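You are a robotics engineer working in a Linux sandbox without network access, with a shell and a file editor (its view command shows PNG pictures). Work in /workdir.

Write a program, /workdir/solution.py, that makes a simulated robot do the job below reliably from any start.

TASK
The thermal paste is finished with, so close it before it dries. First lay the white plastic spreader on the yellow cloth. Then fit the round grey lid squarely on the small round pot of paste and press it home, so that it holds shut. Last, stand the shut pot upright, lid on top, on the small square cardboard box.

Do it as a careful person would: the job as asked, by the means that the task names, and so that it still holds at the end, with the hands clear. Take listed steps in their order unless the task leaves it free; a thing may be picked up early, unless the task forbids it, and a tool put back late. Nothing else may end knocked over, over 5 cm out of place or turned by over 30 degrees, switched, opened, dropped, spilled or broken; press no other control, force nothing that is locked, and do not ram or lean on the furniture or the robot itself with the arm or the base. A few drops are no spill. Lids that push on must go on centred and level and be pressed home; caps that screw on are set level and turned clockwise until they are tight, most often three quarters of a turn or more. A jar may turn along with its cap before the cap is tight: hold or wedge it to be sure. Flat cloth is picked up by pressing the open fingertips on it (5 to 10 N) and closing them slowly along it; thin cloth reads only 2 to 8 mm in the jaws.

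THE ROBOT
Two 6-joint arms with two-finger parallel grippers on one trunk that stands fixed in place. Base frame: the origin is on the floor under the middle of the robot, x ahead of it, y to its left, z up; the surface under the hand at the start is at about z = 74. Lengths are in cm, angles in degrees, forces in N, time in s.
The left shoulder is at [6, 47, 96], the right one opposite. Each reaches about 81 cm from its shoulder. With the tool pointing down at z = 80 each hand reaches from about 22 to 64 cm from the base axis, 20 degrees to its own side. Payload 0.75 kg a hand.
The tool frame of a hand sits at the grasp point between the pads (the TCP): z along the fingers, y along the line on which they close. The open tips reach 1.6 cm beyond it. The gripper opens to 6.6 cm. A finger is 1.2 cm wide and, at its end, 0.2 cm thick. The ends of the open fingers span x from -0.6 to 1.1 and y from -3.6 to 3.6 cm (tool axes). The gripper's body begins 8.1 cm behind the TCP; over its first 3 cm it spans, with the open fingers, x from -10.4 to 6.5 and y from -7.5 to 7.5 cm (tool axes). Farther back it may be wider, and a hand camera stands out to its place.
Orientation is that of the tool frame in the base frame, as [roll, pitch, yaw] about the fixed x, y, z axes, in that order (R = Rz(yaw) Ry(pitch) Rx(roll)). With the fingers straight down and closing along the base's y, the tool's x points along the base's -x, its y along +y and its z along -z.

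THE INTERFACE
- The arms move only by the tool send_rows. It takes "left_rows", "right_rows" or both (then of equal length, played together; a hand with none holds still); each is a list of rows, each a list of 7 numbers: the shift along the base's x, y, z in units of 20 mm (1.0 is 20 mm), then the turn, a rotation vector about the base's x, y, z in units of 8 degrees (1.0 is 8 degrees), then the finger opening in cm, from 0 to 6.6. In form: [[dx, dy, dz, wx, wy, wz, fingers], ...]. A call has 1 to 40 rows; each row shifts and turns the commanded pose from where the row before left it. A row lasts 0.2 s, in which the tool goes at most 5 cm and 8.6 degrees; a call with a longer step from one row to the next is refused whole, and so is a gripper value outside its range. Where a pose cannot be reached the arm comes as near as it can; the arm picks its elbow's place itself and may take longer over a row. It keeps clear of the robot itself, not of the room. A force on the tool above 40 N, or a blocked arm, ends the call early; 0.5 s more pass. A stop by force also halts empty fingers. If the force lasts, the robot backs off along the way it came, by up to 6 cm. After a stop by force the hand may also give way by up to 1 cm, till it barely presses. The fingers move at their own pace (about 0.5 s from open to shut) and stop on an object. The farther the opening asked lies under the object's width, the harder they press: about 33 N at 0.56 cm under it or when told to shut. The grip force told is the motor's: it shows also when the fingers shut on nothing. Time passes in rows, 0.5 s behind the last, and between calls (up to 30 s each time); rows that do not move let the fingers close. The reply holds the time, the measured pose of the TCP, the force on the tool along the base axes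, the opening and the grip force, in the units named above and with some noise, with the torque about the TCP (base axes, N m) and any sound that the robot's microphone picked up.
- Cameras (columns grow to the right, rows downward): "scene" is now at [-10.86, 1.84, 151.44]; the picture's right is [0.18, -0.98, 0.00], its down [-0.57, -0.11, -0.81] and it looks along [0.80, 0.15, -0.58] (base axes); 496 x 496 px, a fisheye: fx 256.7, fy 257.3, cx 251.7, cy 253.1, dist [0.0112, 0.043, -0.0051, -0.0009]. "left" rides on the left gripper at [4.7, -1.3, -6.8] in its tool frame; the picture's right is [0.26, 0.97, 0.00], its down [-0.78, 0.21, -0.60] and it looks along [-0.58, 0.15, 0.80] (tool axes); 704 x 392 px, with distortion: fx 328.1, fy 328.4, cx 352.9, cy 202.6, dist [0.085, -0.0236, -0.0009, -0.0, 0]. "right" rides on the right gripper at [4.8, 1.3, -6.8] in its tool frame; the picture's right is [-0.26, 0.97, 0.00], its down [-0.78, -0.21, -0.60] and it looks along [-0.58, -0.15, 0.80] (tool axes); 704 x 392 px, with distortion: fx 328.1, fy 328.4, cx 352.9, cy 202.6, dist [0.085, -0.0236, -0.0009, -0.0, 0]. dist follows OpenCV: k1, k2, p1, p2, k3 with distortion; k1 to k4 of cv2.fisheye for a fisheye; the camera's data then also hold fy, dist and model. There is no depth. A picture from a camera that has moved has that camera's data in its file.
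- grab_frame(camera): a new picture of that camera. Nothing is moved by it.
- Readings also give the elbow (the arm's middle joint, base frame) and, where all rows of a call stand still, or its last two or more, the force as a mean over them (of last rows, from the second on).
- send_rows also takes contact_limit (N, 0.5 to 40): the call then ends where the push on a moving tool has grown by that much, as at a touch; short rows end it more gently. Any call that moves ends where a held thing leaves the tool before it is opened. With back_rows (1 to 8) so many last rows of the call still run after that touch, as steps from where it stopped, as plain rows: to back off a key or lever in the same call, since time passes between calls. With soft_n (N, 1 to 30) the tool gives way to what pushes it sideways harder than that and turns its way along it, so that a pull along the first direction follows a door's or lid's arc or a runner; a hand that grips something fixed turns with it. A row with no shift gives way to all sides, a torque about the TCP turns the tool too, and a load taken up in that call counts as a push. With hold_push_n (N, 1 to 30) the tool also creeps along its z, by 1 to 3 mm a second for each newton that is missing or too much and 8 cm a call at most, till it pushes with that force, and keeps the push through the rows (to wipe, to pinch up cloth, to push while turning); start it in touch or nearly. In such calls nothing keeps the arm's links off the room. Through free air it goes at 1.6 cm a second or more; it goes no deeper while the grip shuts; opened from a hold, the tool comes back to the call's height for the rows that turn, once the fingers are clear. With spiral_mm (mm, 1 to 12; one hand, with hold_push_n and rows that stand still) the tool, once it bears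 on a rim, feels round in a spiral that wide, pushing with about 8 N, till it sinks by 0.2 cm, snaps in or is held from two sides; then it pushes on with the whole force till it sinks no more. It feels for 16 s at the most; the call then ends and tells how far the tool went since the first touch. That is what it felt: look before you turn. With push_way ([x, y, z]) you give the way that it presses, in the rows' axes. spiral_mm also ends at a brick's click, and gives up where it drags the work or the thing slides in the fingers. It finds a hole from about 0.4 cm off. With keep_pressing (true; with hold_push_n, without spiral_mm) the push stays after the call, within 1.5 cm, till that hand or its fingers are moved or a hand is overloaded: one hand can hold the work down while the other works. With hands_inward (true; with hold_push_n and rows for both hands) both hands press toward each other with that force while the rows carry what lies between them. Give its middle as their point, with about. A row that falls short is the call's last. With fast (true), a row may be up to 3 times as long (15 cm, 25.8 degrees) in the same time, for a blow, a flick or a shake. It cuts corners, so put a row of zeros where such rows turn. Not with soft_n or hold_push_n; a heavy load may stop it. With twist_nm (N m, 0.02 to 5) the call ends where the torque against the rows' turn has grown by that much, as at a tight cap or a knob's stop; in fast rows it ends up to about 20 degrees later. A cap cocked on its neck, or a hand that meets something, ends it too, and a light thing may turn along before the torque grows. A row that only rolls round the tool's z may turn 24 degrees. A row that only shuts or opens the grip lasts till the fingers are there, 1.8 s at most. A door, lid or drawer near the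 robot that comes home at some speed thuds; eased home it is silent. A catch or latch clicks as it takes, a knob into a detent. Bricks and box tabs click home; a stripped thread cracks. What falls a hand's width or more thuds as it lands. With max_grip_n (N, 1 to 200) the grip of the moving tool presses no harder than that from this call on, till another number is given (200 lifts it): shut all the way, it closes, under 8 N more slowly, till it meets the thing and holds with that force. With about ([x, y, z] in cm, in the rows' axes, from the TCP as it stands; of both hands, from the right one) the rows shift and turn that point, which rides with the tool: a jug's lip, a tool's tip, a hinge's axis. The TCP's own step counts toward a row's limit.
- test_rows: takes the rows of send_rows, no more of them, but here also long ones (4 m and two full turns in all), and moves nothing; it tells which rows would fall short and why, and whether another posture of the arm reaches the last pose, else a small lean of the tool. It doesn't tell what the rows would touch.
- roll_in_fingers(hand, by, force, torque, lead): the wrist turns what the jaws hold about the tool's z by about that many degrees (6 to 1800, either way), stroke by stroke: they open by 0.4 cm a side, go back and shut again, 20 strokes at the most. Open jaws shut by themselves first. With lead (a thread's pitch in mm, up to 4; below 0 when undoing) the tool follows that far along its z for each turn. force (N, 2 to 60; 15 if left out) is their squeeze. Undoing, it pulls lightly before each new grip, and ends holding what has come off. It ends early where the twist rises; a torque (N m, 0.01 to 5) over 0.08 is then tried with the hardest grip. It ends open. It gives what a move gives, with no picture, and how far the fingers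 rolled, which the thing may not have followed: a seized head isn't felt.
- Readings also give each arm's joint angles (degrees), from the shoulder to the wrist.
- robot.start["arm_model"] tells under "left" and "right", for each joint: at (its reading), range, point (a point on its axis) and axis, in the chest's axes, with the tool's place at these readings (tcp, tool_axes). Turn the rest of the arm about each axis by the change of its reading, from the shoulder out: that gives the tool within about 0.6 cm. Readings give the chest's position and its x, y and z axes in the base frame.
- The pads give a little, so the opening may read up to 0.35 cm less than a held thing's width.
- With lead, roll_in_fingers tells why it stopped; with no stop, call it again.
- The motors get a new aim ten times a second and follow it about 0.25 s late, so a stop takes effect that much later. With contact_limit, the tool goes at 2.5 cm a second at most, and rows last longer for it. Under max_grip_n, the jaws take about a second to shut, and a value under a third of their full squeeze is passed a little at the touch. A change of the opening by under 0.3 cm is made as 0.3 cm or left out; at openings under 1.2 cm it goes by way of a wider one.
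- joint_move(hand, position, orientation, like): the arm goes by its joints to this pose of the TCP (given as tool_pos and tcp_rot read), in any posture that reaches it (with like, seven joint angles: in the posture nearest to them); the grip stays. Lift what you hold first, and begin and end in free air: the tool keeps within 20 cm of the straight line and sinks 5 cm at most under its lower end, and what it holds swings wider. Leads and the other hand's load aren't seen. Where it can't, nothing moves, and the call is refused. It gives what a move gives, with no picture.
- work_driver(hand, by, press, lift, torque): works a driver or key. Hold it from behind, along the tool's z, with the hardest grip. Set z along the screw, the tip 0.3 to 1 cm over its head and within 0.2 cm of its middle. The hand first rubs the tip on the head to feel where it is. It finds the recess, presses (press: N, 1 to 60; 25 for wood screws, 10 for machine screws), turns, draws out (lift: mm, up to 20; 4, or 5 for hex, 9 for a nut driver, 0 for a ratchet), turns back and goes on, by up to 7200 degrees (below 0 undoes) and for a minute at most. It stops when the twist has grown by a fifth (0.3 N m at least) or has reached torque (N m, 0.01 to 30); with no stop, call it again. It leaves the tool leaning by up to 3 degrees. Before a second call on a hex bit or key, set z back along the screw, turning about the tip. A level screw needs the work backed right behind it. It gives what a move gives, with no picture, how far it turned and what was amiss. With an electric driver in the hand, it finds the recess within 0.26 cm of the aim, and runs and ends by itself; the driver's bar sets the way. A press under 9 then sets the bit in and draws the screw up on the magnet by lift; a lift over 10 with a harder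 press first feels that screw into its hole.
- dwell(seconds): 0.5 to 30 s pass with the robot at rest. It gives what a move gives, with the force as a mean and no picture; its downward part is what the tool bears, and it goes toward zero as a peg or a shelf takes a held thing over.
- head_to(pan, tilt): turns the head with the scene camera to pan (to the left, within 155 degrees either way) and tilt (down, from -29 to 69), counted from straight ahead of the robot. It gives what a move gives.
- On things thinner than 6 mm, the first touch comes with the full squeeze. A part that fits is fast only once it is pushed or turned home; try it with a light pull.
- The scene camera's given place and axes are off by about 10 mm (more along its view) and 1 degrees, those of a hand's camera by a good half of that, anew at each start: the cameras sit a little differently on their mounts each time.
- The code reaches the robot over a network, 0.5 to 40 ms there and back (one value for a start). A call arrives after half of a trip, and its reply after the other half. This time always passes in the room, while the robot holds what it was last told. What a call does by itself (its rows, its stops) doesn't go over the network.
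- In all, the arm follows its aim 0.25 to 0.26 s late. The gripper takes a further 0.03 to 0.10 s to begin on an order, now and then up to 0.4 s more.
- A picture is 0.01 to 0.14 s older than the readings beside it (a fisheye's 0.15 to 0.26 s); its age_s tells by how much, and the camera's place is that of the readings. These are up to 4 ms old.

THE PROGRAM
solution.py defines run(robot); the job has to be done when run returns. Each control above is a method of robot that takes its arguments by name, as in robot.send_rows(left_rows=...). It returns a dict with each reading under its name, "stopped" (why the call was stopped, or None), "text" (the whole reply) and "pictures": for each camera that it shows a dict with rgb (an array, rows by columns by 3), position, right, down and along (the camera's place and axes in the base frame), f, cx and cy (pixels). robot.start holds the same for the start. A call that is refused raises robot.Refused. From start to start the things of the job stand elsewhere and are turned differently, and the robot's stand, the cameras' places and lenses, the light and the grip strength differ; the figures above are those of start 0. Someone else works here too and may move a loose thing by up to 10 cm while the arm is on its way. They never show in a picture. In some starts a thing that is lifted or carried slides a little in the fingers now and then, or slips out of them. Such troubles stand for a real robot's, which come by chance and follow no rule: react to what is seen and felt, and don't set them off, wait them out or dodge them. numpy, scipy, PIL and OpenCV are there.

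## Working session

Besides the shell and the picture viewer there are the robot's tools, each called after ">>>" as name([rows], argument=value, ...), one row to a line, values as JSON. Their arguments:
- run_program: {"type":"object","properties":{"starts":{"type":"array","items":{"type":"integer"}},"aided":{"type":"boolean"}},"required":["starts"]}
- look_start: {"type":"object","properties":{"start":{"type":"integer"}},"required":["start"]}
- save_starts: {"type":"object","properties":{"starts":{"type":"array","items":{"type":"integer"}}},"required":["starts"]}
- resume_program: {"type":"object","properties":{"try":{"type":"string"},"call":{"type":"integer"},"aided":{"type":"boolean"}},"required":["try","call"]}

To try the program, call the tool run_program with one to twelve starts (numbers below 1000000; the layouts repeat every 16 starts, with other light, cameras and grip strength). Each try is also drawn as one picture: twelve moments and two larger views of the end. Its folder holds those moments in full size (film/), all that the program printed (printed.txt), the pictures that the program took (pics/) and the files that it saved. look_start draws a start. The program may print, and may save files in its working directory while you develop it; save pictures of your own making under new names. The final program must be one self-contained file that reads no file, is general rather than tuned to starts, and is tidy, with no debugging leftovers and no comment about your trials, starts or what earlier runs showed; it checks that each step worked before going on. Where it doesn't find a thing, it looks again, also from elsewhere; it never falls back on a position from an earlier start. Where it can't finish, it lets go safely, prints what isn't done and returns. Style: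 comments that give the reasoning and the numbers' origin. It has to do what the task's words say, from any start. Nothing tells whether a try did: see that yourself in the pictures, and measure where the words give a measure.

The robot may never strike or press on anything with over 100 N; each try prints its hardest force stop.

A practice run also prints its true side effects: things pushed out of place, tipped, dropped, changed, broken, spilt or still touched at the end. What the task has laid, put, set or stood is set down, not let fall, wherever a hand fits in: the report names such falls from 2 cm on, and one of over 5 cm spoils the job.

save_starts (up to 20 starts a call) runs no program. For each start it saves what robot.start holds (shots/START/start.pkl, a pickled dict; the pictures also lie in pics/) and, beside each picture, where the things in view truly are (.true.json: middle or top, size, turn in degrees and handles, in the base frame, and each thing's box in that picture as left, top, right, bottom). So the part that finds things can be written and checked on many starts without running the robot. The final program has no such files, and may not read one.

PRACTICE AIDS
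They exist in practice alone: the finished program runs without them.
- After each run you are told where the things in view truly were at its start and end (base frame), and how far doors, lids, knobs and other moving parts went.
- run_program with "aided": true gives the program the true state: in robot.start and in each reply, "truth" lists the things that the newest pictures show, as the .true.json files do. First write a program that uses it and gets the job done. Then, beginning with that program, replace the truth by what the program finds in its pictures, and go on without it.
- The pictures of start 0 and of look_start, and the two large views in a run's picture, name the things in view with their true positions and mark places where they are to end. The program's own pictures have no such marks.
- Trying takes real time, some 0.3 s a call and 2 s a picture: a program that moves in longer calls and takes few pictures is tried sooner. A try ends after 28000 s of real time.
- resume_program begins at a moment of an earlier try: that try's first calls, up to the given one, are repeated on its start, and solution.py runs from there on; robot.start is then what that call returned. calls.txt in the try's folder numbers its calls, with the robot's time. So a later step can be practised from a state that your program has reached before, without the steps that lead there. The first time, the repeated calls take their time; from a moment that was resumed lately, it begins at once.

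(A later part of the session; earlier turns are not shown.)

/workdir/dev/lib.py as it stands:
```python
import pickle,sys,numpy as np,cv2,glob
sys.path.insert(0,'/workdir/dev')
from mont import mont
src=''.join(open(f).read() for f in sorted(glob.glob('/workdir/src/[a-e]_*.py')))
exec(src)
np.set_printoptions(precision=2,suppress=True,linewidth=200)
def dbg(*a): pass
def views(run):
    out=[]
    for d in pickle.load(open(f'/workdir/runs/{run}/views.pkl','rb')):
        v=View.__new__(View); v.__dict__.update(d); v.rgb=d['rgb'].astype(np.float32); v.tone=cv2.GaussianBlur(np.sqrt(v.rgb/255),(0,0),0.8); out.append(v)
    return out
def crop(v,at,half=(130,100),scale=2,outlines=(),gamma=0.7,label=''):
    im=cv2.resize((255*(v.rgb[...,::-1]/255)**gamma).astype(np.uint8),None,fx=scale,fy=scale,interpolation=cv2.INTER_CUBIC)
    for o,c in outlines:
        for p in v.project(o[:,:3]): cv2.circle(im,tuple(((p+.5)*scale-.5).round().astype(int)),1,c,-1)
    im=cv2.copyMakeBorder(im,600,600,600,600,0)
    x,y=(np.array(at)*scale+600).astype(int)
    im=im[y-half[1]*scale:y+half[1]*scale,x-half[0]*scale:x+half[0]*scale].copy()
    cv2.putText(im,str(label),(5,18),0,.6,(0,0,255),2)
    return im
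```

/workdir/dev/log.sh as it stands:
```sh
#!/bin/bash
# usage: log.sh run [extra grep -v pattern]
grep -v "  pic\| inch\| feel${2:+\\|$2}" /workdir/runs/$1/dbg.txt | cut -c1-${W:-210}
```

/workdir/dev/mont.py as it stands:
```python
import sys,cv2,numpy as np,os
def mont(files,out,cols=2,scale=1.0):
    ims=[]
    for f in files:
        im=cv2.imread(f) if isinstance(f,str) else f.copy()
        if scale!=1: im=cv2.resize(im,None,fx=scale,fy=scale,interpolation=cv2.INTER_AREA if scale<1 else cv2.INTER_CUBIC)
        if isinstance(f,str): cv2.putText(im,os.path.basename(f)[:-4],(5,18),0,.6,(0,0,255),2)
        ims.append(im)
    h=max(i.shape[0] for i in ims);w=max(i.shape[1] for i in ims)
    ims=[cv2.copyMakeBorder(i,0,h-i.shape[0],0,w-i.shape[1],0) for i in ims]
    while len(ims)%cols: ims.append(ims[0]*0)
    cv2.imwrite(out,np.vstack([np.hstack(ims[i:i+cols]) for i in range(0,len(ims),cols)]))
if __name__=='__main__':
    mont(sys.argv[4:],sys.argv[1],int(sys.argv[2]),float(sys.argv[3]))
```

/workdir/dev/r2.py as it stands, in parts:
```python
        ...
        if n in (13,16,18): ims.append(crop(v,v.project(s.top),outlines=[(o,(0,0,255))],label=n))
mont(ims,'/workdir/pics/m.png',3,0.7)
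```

>>> run_program(starts=[9,0,3], aided=true)

```text
start 9: the program ran to its end; ended at 144 s after 132 calls; force stops 0; side effects: none; picture: runs/014_start9/film.png
truly, at the start (base frame, cm): paste spreader middle [45.8, -14.2, 74.2], turned 54.0 degrees; yellow lint-free cloth middle [40.5, 3.7, 74.1], its own corners [[32.3, -4.6, 74.1], [47.7, -4.5, 74.1], [48.2, 11.0, 74.1], [32.8, 10.9, 74.1]], 100% lying open; pot of thermal paste middle [37.6, -26.3, 74.9], turned 172.0 degrees; boxed cooler middle [70.9, -30.5, 78.5], turned 93.0 degrees; lid of the paste pot middle [46.0, -29.0, 74.3], turned 0.0 degrees; network card middle [57.2, -49.9, 75.1], turned 0.0 degrees; usb stick middle [66.0, -13.0, 74.4], turned 0.0 degrees; yellow-tagged hard disk middle [58.8, 7.5, 75.3], turned 90.0 degrees; dusting brush middle [71.0, -51.7, 74.6], turned 90.0 degrees; white-tagged hard disk middle [58.8, 19.5, 75.3], turned 90.0 degrees
truly, at the end (base frame, cm): paste spreader middle [39.5, 3.1, 74.4], turned 55.0 degrees; yellow lint-free cloth middle [40.2, 3.8, 74.1], its own corners [[32.1, -4.4, 74.1], [47.5, -4.3, 74.1], [47.9, 11.1, 74.1], [32.6, 11.0, 74.1]], 100% lying open; pot of thermal paste middle [69.1, -30.6, 83.9], turned 151.0 degrees; boxed cooler middle [70.9, -30.5, 78.5], turned 93.0 degrees; lid of the paste pot middle [69.1, -30.6, 84.8], turned -16.0 degrees; usb stick middle [66.0, -13.0, 74.4], turned 0.0 degrees; dusting brush middle [71.0, -51.7, 74.6], turned 90.0 degrees; network card middle [57.2, -49.9, 75.1], turned 0.0 degrees; monitor power button middle [92.2, -38.0, 85.4], slid to -0.0 (shut 0.0, open 0.2); test monitor middle [93.8, -19.5, 93.2], turned 0.0 degrees; green antistatic mat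 top [66.0, -53.0, 74.2], turned 0.0 degrees; video lead middle [89.8, -46.9, 75.2]; eight gigabyte memory module middle [55.0, -65.0, 74.4], turned 0.0 degrees; yellow-tagged hard disk middle [58.8, 7.5, 75.3], turned 90.0 degrees; screw dish middle [56.0, 53.0, 74.9], turned 0.0 degrees
truly, parts that move: bottle of cleaning alcohol trigger turns from 0 (shut) to 20 (open) degrees: -0 at the start, -0 to -0 on the way, -0 at the end; monitor power button slides from 0 (shut) to 2 (open) mm: -0 at the start, -0 to -0 on the way, -0 at the end; dock erase button slides from 0 (shut) to 2 (open) mm: -0 at the start, -0 to -0 on the way, -0 at the end
Done.

start 0: the program ran to its end; ended at 197 s after 181 calls; force stops 0; side effects: none; picture: runs/014_start0/film.png
truly, at the start (base frame, cm): paste spreader middle [24.3, -14.5, 74.2], turned 116.0 degrees; yellow lint-free cloth middle [30.5, -1.3, 74.1], its own corners [[22.3, -9.6, 74.1], [37.7, -9.5, 74.1], [38.2, 6.0, 74.1], [22.8, 5.9, 74.1]], 100% lying open; pot of thermal paste middle [33.4, -22.6, 74.9], turned 155.0 degrees; boxed cooler middle [52.4, -38.4, 78.5], turned 178.0 degrees; lid of the paste pot middle [36.0, -34.0, 74.3], turned 0.0 degrees; yellow-tagged hard disk middle [48.8, 2.5, 75.3], turned 90.0 degrees; network card middle [47.2, -54.9, 75.1], turned 0.0 degrees; white-tagged hard disk middle [48.8, 14.5, 75.3], turned 90.0 degrees; bottle of cleaning alcohol trigger middle [60.9, 23.0, 92.0], turned to -0.0 degrees (shut 0.0, open 20.0); usb stick middle [56.0, -18.0, 74.4], turned 0.0 degrees; dusting brush middle [61.0, -56.7, 74.6], turned 90.0 degrees
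truly, at the end (base frame, cm): paste spreader middle [30.6, 0.0, 74.4], turned 61.0 degrees; yellow lint-free cloth middle [30.7, -0.9, 74.1], its own corners [[22.3, -9.0, 74.1], [37.8, -9.2, 74.1], [38.5, 6.3, 74.1], [23.1, 6.4, 74.1]], 100% lying open; pot of thermal paste middle [54.0, -39.2, 83.9], turned 133.0 degrees; boxed cooler middle [52.4, -38.4, 78.5], turned 178.0 degrees; lid of the paste pot middle [54.0, -39.2, 84.8], turned -15.0 degrees; network card middle [47.2, -54.9, 75.1], turned 0.0 degrees; dusting brush middle [61.0, -56.7, 74.6], turned 90.0 degrees; usb stick middle [56.0, -18.0, 74.4], turned 0.0 degrees; monitor power button middle [82.2, -43.0, 85.4], slid to -0.0 (shut 0.0, open 0.2); green antistatic mat top [56.0, -58.0, 74.2], turned 0.0 degrees; test monitor middle [83.8, -24.5, 93.2], turned 0.0 degrees; case screw middle [44.0, 46.9, 74.8], turned 0.0 degrees; case screw middle [44.0, 49.2, 74.8], turned 51.0 degrees; case screw middle [46.0, 47.1, 74.8], turned 17.0 degrees; blue video plug middle [78.5, -54.0, 74.9], turned 95.0 degrees; video lead middle [79.8, -51.9, 75.2]
truly, parts that move: bottle of cleaning alcohol trigger turns from 0 (shut) to 20 (open) degrees: -0 at the start, -0 to -0 on the way, -0 at the end; monitor power button slides from 0 (shut) to 2 (open) mm: -0 at the start, -0 to -0 on the way, -0 at the end
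Trying again, since the box is not where it was.
Done.

start 3: the program ran to its end; ended at 163 s after 146 calls; force stops 0; side effects: none; picture: runs/014_start3/film.png
truly, at the start (base frame, cm): paste spreader middle [34.7, -21.6, 74.2], turned 116.0 degrees; yellow lint-free cloth middle [40.5, -1.3, 74.1], its own corners [[32.3, -9.6, 74.1], [47.7, -9.5, 74.1], [48.2, 6.0, 74.1], [32.8, 5.9, 74.1]], 100% lying open; pot of thermal paste middle [44.9, -25.5, 74.9], turned 103.0 degrees; boxed cooler middle [57.6, -31.4, 78.5], turned 64.0 degrees; lid of the paste pot middle [46.0, -34.0, 74.3], turned 0.0 degrees; network card middle [57.2, -54.9, 75.1], turned 0.0 degrees; yellow-tagged hard disk middle [58.8, 2.5, 75.3], turned 90.0 degrees; usb stick middle [66.0, -18.0, 74.4], turned 0.0 degrees; white-tagged hard disk middle [58.8, 14.5, 75.3], turned 90.0 degrees
truly, at the end (base frame, cm): paste spreader middle [41.1, 0.7, 74.4], turned 55.0 degrees; yellow lint-free cloth middle [40.4, -1.1, 74.1], its own corners [[32.2, -9.3, 74.1], [47.6, -9.2, 74.1], [48.1, 6.2, 74.2], [32.8, 6.1, 74.1]], 100% lying open; pot of thermal paste middle [57.7, -31.4, 83.9], turned 92.0 degrees; boxed cooler middle [57.6, -31.4, 78.5], turned 64.0 degrees; lid of the paste pot middle [57.7, -31.4, 84.8], turned -4.0 degrees; usb stick middle [66.0, -18.0, 74.4], turned 0.0 degrees; network card middle [57.2, -54.9, 75.1], turned 0.0 degrees; dusting brush middle [71.0, -56.7, 74.6], turned 90.0 degrees; test monitor middle [93.8, -24.5, 93.2], turned 0.0 degrees; yellow-tagged hard disk middle [58.8, 2.5, 75.3], turned 90.0 degrees; monitor power button middle [92.2, -43.0, 85.4], slid to -0.0 (shut 0.0, open 0.2); green antistatic mat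 top [66.0, -58.0, 74.2], turned 0.0 degrees; case screw middle [56.0, 47.1, 74.8], turned 17.0 degrees; screw dish middle [56.0, 48.0, 74.9], turned 0.0 degrees; eight gigabyte memory module middle [55.0, -70.0, 74.4], turned 0.0 degrees
truly, parts that move: bottle of cleaning alcohol trigger turns from 0 (shut) to 20 (open) degrees: -0 at the start, -0 to -0 on the way, -0 at the end; monitor power button slides from 0 (shut) to 2 (open) mm: -0 at the start, -0 to -0 on the way, -0 at the end
Trying again, since the spreader is not where it was.
Done.
```

```bash
cd /workdir && dev/log.sh 014_start9 | awk '$1>=60'; echo; dev/log.sh 014_start0 "press " | awk '$1>=80'; echo; dev/log.sh 014_start3 "press " | awk '$1>=25 && $1<=50 || /below|foot|final|behind/'
```

```text
   62   saw spreader [39.71  3.33 73.81] yaw 56 slant 0.0 s 0.83 tilt [0. 0. 0.] Tspreader[39.5, 3.1, 74.4]0
   62 around 1.00 18 Tcloth[40.2, 3.8, 74.1]
   62 == tend_pot
   66   saw pot [ 37.71 -26.09  76.02] yaw 0 slant 0.0 s 0.95 tilt [ 0.62 -0.72  0.  ] Tpot[37.6, -26.3, 74.9]0
   68   saw pot [ 37.9  -26.18  76.02] yaw 0 slant 0.0 s 0.93 tilt [ 0.3  -1.15  0.  ] Tpot[37.6, -26.3, 74.9]0
   70   saw lid [ 46.26 -29.04  74.78] yaw 0 slant 0.0 s 0.91 tilt [-0.62 -1.65  0.01] Tlid[46.0, -29.0, 74.3]0
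   70 choose [ 45.94 -29.18  75.72] [  3.15 -14.78  23.9 ] (15,) room 2.46
   71   saw lid [ 46.32 -28.9   74.72] yaw 0 slant 0.0 s 1.00 tilt [ 0.48 -0.97  0.  ] Tlid[46.0, -29.0, 74.3]0
   73   saw lid [ 46.34 -28.94  74.7 ] yaw 0 slant 0.0 s 0.99 tilt [ 0.68 -1.15  0.  ] Tlid[46.0, -29.0, 74.3]0
   80  gripped lid 4.16 [ 46.12 -29.12  75.74] Tlid[46.1, -29.0, 74.4]0
   82 == seat_lid
   82   held lid [-0.07  0.01  1.05] [-14.86  -0.16] s 0.99 80 w 4.16 Tlid[46.1, -29.1, 76.4]0
   85   held lid [-0.08  0.    1.08] [-14.67  -0.03] s 0.94 79 w 4.16 Tlid[38.6, -26.0, 79.2]9
   85   pot below [ 37.93 -26.21  76.  ] s 0.98 108 lid off [ 0.47 -0.27  2.56] tilt [-0.43  9.01  0.  ] Tpot[37.6, -26.3, 74.9]0 Tlid[38.6, -26.0, 79.2]9
   86   held lid [-0.08  0.    1.07] [-14.71  -0.02] s 0.97 79 w 4.16 Tlid[37.9, -26.1, 77.7]10
   86   pot below [ 37.9  -26.21  75.99] s 0.84 80 lid off [-0.12 -0.01  1.11] tilt [0.27 9.94 0.  ] Tpot[37.6, -26.3, 74.9]0 Tlid[37.9, -26.1, 77.7]10
   89   held lid [-0.07  0.    1.06] [-14.85   0.14] s 0.96 79 w 4.16 Tlid[38.1, -26.0, 77.0]10
   89   pot below [ 37.95 -26.22  75.96] s 0.91 78 lid off [0.06 0.02 0.4 ] tilt [0.4  9.65 0.  ] Tpot[37.6, -26.3, 74.9]0 Tlid[38.1, -26.0, 77.0]10
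   91   held lid [-0.09  0.    1.08] [-14.7    0.06] s 0.95 79 w 4.16 Tlid[37.9, -26.1, 76.1]10
   91   pot below [ 37.92 -26.17  76.02] s 0.88 40 lid off [-0.11 -0.   -0.55] tilt [ 0.48 10.12  0.  ] Tpot[37.6, -26.3, 74.9]0 Tlid[37.9, -26.1, 76.1]10
   92   held lid [-0.03 -0.    1.05] [-6.84  1.15] s 0.95 78 w 4.16 Tlid[37.3, -26.5, 76.1]4
   92   pot below [ 37.7  -26.32  76.02] s 0.95 21 lid off [-0.61 -0.01 -0.61] tilt [-0.73  3.94  0.  ] Tpot[37.4, -26.5, 74.9]0 Tlid[37.3, -26.5, 76.1]4
   96 released Tpot[37.3, -26.5, 74.9]0 Tlid[37.3, -26.5, 76.0]0
   96 == tend_pot
   98   saw shut [ 37.43 -26.33  76.44] yaw 0 slant 1.0 s 0.97 tilt [ 0.68 -1.15  0.  ] Tshut[37.3, -26.5, 76.0]0
   98 choose [ 37.43 -26.33  78.04] [ 0.    0.   33.33] () room 10.00
  100   saw shut [ 37.54 -26.4   76.38] yaw 0 slant 0.5 s 0.95 tilt [ 0.68 -1.15  0.  ] Tshut[37.3, -26.5, 76.0]0
  108    press [ 37.68 -26.24  77.96] [1.42 0.43 5.61] []
  109    press [ 37.68 -26.23  77.93] [ 7.38  4.34 10.72] []
  110    press [ 37.67 -26.23  77.93] [ 1.06  0.03 11.86] []
  112    press [ 37.66 -26.24  77.93] [ 4.05  1.53 13.7 ] []
  113 HEARD heard: snap
  113    press [ 37.62 -26.27  77.85] [ 2.91  1.85 15.08] ['heard: snap']
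  115 pressed ['heard: snap'] Tpot[37.5, -26.4, 74.9]0 Tlid[37.5, -26.4, 75.8]0
  115 == tend_pot
  116   saw shut [ 37.62 -26.22  76.34] yaw 0 slant 1.2 s 0.98 tilt [ 0.68 -1.15  0.  ] Tshut[37.5, -26.4, 75.8]0
  116 choose [ 37.49 -26.29  76.4 ] [  5.81 -19.43  32.97] (20,) room 10.00
  118   saw shut [ 37.81 -26.34  76.23] yaw 0 slant 0.2 s 0.98 tilt [ 0.68 -1.15  0.  ] Tshut[37.5, -26.4, 75.8]0
  120   saw shut [ 37.82 -26.33  76.23] yaw 0 slant 0.3 s 0.93 tilt [ 0.68 -1.15  0.  ] Tshut[37.5, -26.4, 75.8]0
  125  gripped shut 4.09 [ 38.02 -26.26  76.42] Tshut[37.5, -26.5, 75.9]0
  128   held lid [ 0.25 -0.01  0.12] [-20.16  -0.38] s 0.99 76 w 4.09 Tlid[37.6, -26.6, 79.4]1
  128   foot 1.00 26
  128   left behind? None True Tpot[37.6, -26.6, 78.5]1 Tlid[37.6, -26.6, 79.4]1
  128 == stand_pot
  128 choose [ 69.03 -30.76  84.9 ] [  2.22 -20.55  14.35] () room 10.00
  132   held shut [ 0.24 -0.02  0.13] [-20.17  -0.37] s 0.99 75 w 4.09 Tlid[64.6, -32.2, 86.2]1
  132   saw box [ 70.27 -30.16  83.3 ] yaw 5 slant 0.0 s 0.74 tilt [ 0.68 -1.15  0.  ] Tbox[70.9, -30.5, 78.5]0
  132 choose [ 69.48 -30.34  85.66] [  2.27 -20.55  14.59] () room 10.00
  137 on box Tpot[69.1, -30.6, 85.0]1 Tlid[69.1, -30.6, 85.9]1
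  140 MOVED pot of thermal paste [69.1, -30.6, 85.0] [69.1, -30.6, 83.9] 0 tcp [ 69.56 -30.59  86.38]
  140 MOVED lid of the paste pot [69.1, -30.6, 85.9] [69.1, -30.6, 84.8] 0 tcp [ 69.56 -30.59  86.38]
  144   saw stood [ 69.43 -30.45  85.1 ] yaw 0 slant 0.4 s 0.95 tilt [ 0.68 -1.15  0.  ] Tstood[69.1, -30.6, 84.8]0
  144   saw box [ 70.78 -30.29  82.87] yaw 5 slant 0.0 s 0.69 tilt [ 0.68 -1.15  0.  ] Tbox[70.9, -30.5, 78.5]0
  144 final [-1.36 -0.04  2.23] 0.37 0.95 Tpot[69.1, -30.6, 83.9]0 Tlid[69.1, -30.6, 84.8]0 Tbox[70.9, -30.5, 78.5]0

   84  gripped lid 4.17 [ 36.14 -33.38  75.85] Tlid[36.1, -34.0, 74.4]0
   86 == seat_lid
   86   held lid [0.15 0.01 1.03] [-15.33  -0.57] s 0.90 81 w 4.17 Tlid[36.1, -33.8, 76.5]1
   88   held lid [0.14 0.   1.05] [-15.19  -0.42] s 0.96 81 w 4.17 Tlid[33.8, -22.6, 78.7]10
   88   pot below [ 33.73 -22.13  75.99] s 0.93 90 lid off [-0.18 -0.22  2.06] tilt [-0.95  9.79  0.  ] Tpot[33.4, -22.6, 74.9]0 Tlid[33.8, -22.6, 78.7]10
   90   held lid [0.14 0.01 1.04] [-15.34  -0.56] s 0.94 81 w 4.17 Tlid[33.9, -22.4, 77.7]11
   90   pot below [ 33.7  -22.11  75.98] s 0.90 84 lid off [ 0.   -0.2   1.04] tilt [-0.41 10.17  0.  ] Tpot[33.4, -22.6, 74.9]0 Tlid[33.9, -22.4, 77.7]11
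   96   held lid [0.14 0.   1.03] [-15.34  -0.33] s 0.88 81 w 4.17 Tlid[33.8, -22.3, 76.8]11
   96   pot below [ 33.7  -22.11  75.91] s 0.86 70 lid off [-0.07 -0.04  0.22] tilt [-0.81 10.56  0.  ] Tpot[33.4, -22.6, 74.9]0 Tlid[33.8, -22.3, 76.8]11
   98   held lid [0.13 0.01 1.06] [-15.23  -0.76] s 0.84 81 w 4.17 Tlid[33.9, -22.3, 76.2]11
   98   pot below [ 33.7  -22.11  75.9 ] s 0.85 65 lid off [ 0.03 -0.08 -0.42] tilt [-0.3  10.33  0.  ] Tpot[33.4, -22.6, 74.9]0 Tlid[33.9, -22.3, 76.2]11
   99   held lid [ 0.18 -0.    1.04] [-7.75  0.29] s 0.85 79 w 4.17 Tlid[33.3, -22.9, 76.2]6
   99   pot below [ 33.09 -22.79  75.86] s 0.09 69 lid off [ 0.1  -0.12 -0.4 ] tilt [-1.67  4.92  0.  ] Tpot[33.4, -22.9, 74.9]0 Tlid[33.3, -22.9, 76.2]6
  103 released Tpot[33.3, -22.9, 74.9]0 Tlid[33.3, -22.9, 76.0]0
  103 == tend_pot
  105   saw shut [ 33.75 -22.62  76.45] yaw 0 slant 0.8 s 0.96 tilt [1.11 0.77 0.  ] Tshut[33.3, -22.9, 76.0]0
  105 choose [ 33.75 -22.62  78.05] [ 0.   0.  41.3] () room 7.22
  107   saw shut [ 33.63 -22.54  76.29] yaw 0 slant 1.0 s 0.89 tilt [1.11 0.77 0.  ] Tshut[33.3, -22.9, 76.0]0
  113 HEARD heard: snap
  117 pressed ['heard: snap'] Tpot[33.4, -22.8, 74.9]0 Tlid[33.4, -22.8, 75.8]0
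  117 == tend_pot
  119   saw shut [ 33.85 -22.52  76.26] yaw 0 slant 1.5 s 0.97 tilt [1.11 0.77 0.  ] Tshut[33.4, -22.8, 75.8]0
  119 choose [ 33.8  -22.57  76.39] [ 3.61 -9.56 41.21] (10,) room 6.69
  121   saw shut [ 33.63 -22.29  76.24] yaw 0 slant 0.7 s 0.94 tilt [1.11 0.77 0.  ] Tshut[33.4, -22.8, 75.8]0
  122   saw shut [ 33.62 -22.23  76.22] yaw 0 slant 0.6 s 0.91 tilt [1.11 0.77 0.  ] Tshut[33.4, -22.8, 75.8]0
  128  gripped shut 4.15 [ 33.53 -22.27  76.27] Tshut[33.4, -22.9, 75.9]0
  130   held lid [-0.03  0.01  0.02] [-9.38  0.3 ] s 0.95 73 w 4.15 Tlid[33.2, -22.9, 79.3]1
  130   foot 1.00 25
  130   left behind? None True Tpot[33.2, -22.9, 78.4]1 Tlid[33.2, -22.9, 79.3]1
  130 == stand_pot
  130 choose [ 52.99 -39.32  85.3 ] [ 1.07 -9.37  9.24] () room 10.00
  135   held shut [-0.03 -0.    0.04] [-9.46  0.31] s 0.96 72 w 4.15 Tlid[48.5, -40.1, 87.7]1
  135   saw box [ 52.72 -38.26  82.88] yaw -1 slant 0.0 s 0.87 tilt [1.11 0.77 0.  ] Tbox[52.4, -38.4, 78.5]0
  135 choose [ 52.69 -38.27  85.07] [ 1.19 -9.45 10.54] () room 10.00
  144 on box Tpot[52.5, -38.5, 83.9]0 Tlid[52.5, -38.5, 84.9]1
  149   no ('stood',) at [ 52.82 -38.24  85.16] Tstood[52.5, -38.5, 84.8]0
  152   saw stood [ 52.81 -39.02  85.28] yaw 0 slant 1.2 s 0.89 tilt [1.11 0.77 0.  ] Tstood[52.5, -38.5, 84.8]0
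  152   check failed box Tbox[52.4, -38.4, 78.5]0
  152 TROUBLE the box is not where it was
  156 == tend_pot
  158   no ('pot', 'shut', 'stood') at [ 52.81 -39.02  85.28] Tpot[52.5, -38.5, 83.9]0
  162   saw stood [ 52.77 -39.02  85.28] yaw 0 slant 2.0 s 0.85 tilt [1.11 0.77 0.  ] Tstood[52.5, -38.5, 84.8]0
  162 choose [ 52.68 -39.05  85.41] [ 0.84 -9.98  9.65] (10,) room 10.00
  166   saw stood [ 52.82 -38.42  85.19] yaw 0 slant 1.2 s 0.89 tilt [1.11 0.77 0.  ] Tstood[52.5, -38.5, 84.8]0
  168   saw stood [ 52.85 -38.35  85.2 ] yaw 0 slant 0.9 s 0.93 tilt [1.11 0.77 0.  ] Tstood[52.5, -38.5, 84.8]0
  174  gripped stood 4.06 [ 52.7  -38.44  85.16] Tstood[52.5, -38.7, 84.9]1
  176   held lid [-0.12  0.   -0.13] [-8.04  0.93] s 0.99 68 w 4.01 Tlid[52.1, -38.6, 88.2]2
  176   foot 1.00 25
  176   left behind? None True Tpot[52.1, -38.6, 87.2]2 Tlid[52.1, -38.6, 88.2]2
  176 == stand_pot
  176 choose [ 52.63 -38.28  84.89] [ 1.67 -7.96 10.49] () room 10.00
  178   held shut [-0.12 -0.   -0.1 ] [-7.9  1. ] s 0.99 69 w 4.01 Tlid[48.8, -39.3, 88.0]1
  178   check failed box Tbox[52.4, -38.4, 78.5]0
  181   held shut [-0.12 -0.   -0.11] [-7.23  1.21] s 0.94 69 w 4.01 Tlid[50.7, -36.7, 105.1]8
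  181   saw box [ 54.22 -38.99  82.94] yaw 88 slant 0.0 s 1.00 tilt [1.11 0.77 0.  ] Tbox[52.4, -38.4, 78.5]0
  181 choose [ 54.11 -39.01  84.97] [ 1.81 -7.14  9.31] () room 10.00
  191 on box Tpot[54.0, -39.2, 83.9]0 Tlid[54.0, -39.2, 84.9]0
  197   saw stood [ 54.33 -39.34  85.15] yaw 0 slant 1.7 s 0.88 tilt [1.11 0.77 0.  ] Tstood[54.0, -39.2, 84.8]0
  197   saw box [ 54.23 -38.73  82.85] yaw 89 slant 0.0 s 0.63 tilt [1.11 0.77 0.  ] Tbox[52.4, -38.4, 78.5]0
  197 final [-0.61 -0.12  2.3 ] 1.74 0.88 Tpot[54.0, -39.2, 83.9]0 Tlid[54.0, -39.2, 84.8]0 Tbox[52.4, -38.4, 78.5]0

   27   saw box [ 58.39 -30.74  83.33] yaw 63 slant 0.0 s 0.98 tilt [0. 0. 0.] Tbox[57.6, -31.4, 78.5]0
   27 == take_spreader
   31   saw spreader [ 34.95 -20.6   74.43] yaw 115 slant 0.0 s 0.86 tilt [0. 0. 0.] Tspreader[34.7, -21.6, 74.2]0
   31 choose [ 35.21 -21.14  75.73] [ 10.07  -6.36 115.15] ((0, 10, -0.6),) room 7.84
   35 MOVED paste spreader [34.7, -21.6, 74.2] [30.6, -17.0, 74.3] 0 tcp [ 35.32 -21.06  80.73]
   35   saw spreader [ 30.84 -16.14  74.33] yaw 115 slant 0.0 s 0.95 tilt [0. 0. 0.] Tspreader[30.6, -17.0, 74.3]0
   35   check failed spreader Tspreader[30.6, -17.0, 74.3]0
   35 TROUBLE the spreader is not where it was
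   37 MOVED paste spreader [30.6, -17.0, 74.3] [29.1, -15.3, 74.2] 0 tcp [ 35.37 -21.05  80.74]
   40 == take_spreader
   44   saw spreader [ 29.25 -14.01  74.37] yaw 114 slant 0.0 s 0.91 tilt [0. 0. 0.] Tspreader[29.1, -15.3, 74.2]0
   44 choose [ 29.49 -14.56  75.67] [  9.96  -6.44 113.9 ] ((0, 10, -0.6),) room 10.00
   47   saw spreader [ 29.04 -14.42  74.61] yaw 114 slant 0.0 s 1.00 tilt [0. 0. 0.] Tspreader[29.1, -15.3, 74.2]0
   49   saw spreader [ 29.   -14.58  74.65] yaw 114 slant 0.0 s 1.00 tilt [0. 0. 0.] Tspreader[29.1, -15.3, 74.2]0
  101   pot below [ 45.07 -24.87  76.15] s 0.95 82 lid off [0.31 0.08 2.38] tilt [-0.42  9.6   0.  ] Tpot[44.9, -25.5, 74.9]0 Tlid[45.5, -25.0, 79.1]10
  102   pot below [ 45.11 -24.92  76.14] s 0.89 75 lid off [-0.02  0.15  0.9 ] tilt [0.28 9.98 0.  ] Tpot[44.9, -25.5, 74.9]0 Tlid[45.2, -25.1, 77.6]10
  108   pot below [ 45.11 -24.94  76.1 ] s 0.86 64 lid off [-0.14 -0.    0.34] tilt [ 0.04 10.44  0.  ] Tpot[44.9, -25.5, 74.9]0 Tlid[45.2, -25.3, 77.0]10
  112   pot below [ 45.14 -24.94  76.11] s 0.88 66 lid off [ 0.05  0.01 -0.36] tilt [-0.02  9.85  0.  ] Tpot[44.9, -25.5, 74.9]0 Tlid[45.4, -25.2, 76.3]10
  113   pot below [ 44.63 -25.21  76.09] s 1.00 21 lid off [-0.47 -0.02 -0.44] tilt [-0.2  12.65  0.  ] Tpot[44.4, -25.8, 74.9]0 Tlid[44.4, -25.8, 76.2]12
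  144   foot 1.00 23
  144   left behind? None True Tpot[44.1, -25.6, 78.7]0 Tlid[44.1, -25.6, 79.6]0
  162 final [ 0.06 -0.12  2.17] 0.98 0.97 Tpot[57.7, -31.4, 83.9]0 Tlid[57.7, -31.4, 84.8]0 Tbox[57.6, -31.4, 78.5]0
```

View /workdir/runs/014_start9/film.png

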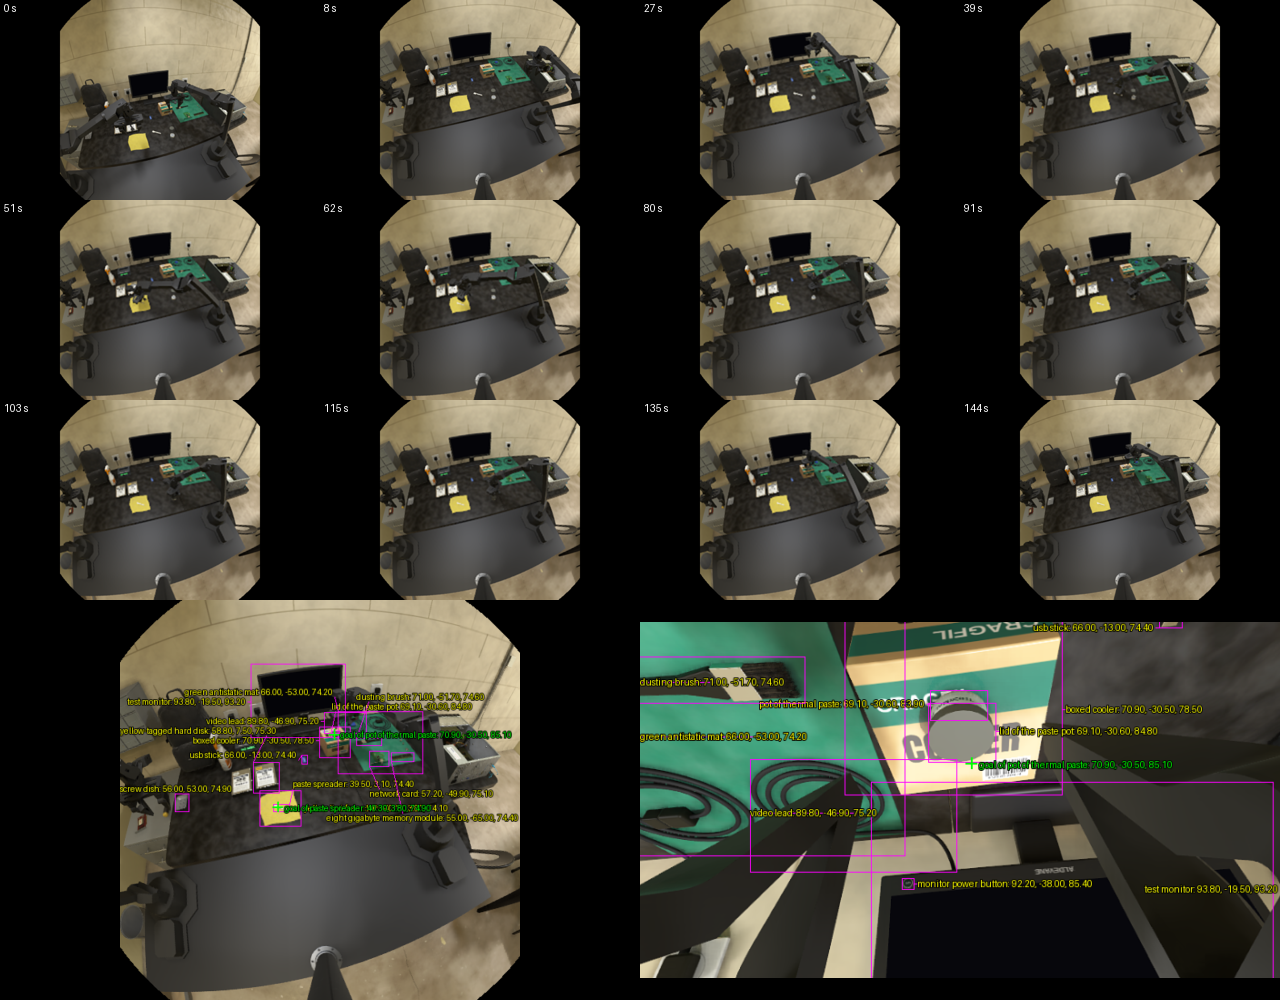

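```bash
cd /workdir && awk '$1>=132 && $1<=140' runs/014_start9/dbg.txt | cut -c1-150; awk '$1>=135 && $1<=182' runs/014_start0/dbg.txt | grep "pic\|feel\|saw\|no \|failed"| cut -c1-100; cd dev; cat > full.py <<'EOF'
from lib import *
vs=views(sys.argv[1]); ims=[]
for n in map(int,sys.argv[2:]):
    v=vs[n]; im=(255*(v.rgb[...,::-1]/255)**0.8).astype(np.uint8).copy(); im[v.free==0]=im[v.free==0]*0.6+np.array([60,0,0])
    cv2.putText(im,str(n),(5,18),0,.6,(0,0,255),2); ims.append(im)
mont(ims,'/workdir/pics/m.png',2)
EOF
python3 full.py 014_start0 26 27 28 29 35 36
```

```text
  132   pic 25
  132   held shut [ 0.24 -0.02  0.13] [-20.17  -0.37] s 0.99 75 w 4.09 Tlid[64.6, -32.2, 86.2]1
  132   saw box [ 70.27 -30.16  83.3 ] yaw 5 slant 0.0 s 0.74 tilt [ 0.68 -1.15  0.  ] Tbox[70.9, -30.5, 78.5]0
  132 choose [ 69.48 -30.34  85.66] [  2.27 -20.55  14.59] () room 10.00
  135    feel [ 0.01 -0.2  -0.72] z 85.55 5.20
  136    feel [ 0.14 -0.09  0.33] z 86.41 -5.00
  137 on box Tpot[69.1, -30.6, 85.0]1 Tlid[69.1, -30.6, 85.9]1
  140 MOVED pot of thermal paste [69.1, -30.6, 85.0] [69.1, -30.6, 83.9] 0 tcp [ 69.56 -30.59  86.38]
  140 MOVED lid of the paste pot [69.1, -30.6, 85.9] [69.1, -30.6, 84.8] 0 tcp [ 69.56 -30.59  86.38]
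  135   pic 25
  135   saw box [ 52.72 -38.26  82.88] yaw -1 slant 0.0 s 0.87 tilt [1.11 0.77 0.  ] Tbox[52.4, -38.
  138    feel [-0.01  0.03 -0.02] z 85.66 7.00
  139    feel [ 0.01 -0.04 -0.11] z 85.38 5.10
  140    feel [ 0.   -0.04 -0.02] z 85.28 6.80
  141    feel [ 0.07 -0.    0.08] z 85.19 9.00
  142    feel [ 0.07 -0.    0.27] z 85.19 8.10
  143    feel [0.08 0.01 0.45] z 85.18 11.00
  149   pic 26
  149   no ('stood',) at [ 52.82 -38.24  85.16] Tstood[52.5, -38.5, 84.8]0
  152   pic 27
  152   saw stood [ 52.81 -39.02  85.28] yaw 0 slant 1.2 s 0.89 tilt [1.11 0.77 0.  ] Tstood[52.5, -
  152   pic 28
  152   check failed box Tbox[52.4, -38.4, 78.5]0
  158   pic 29
  158   no ('pot', 'shut', 'stood') at [ 52.81 -39.02  85.28] Tpot[52.5, -38.5, 83.9]0
  162   pic 30
  162   saw stood [ 52.77 -39.02  85.28] yaw 0 slant 2.0 s 0.85 tilt [1.11 0.77 0.  ] Tstood[52.5, -
  166   pic 31
  166   saw stood [ 52.82 -38.42  85.19] yaw 0 slant 1.2 s 0.89 tilt [1.11 0.77 0.  ] Tstood[52.5, -
  168   pic 32
  168   saw stood [ 52.85 -38.35  85.2 ] yaw 0 slant 0.9 s 0.93 tilt [1.11 0.77 0.  ] Tstood[52.5, -
  176   pic 33
  178   pic 34
  178   check failed box Tbox[52.4, -38.4, 78.5]0
  181   pic 35
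  181   saw box [ 54.22 -38.99  82.94] yaw 88 slant 0.0 s 1.00 tilt [1.11 0.77 0.  ] Tbox[52.4, -38.
```

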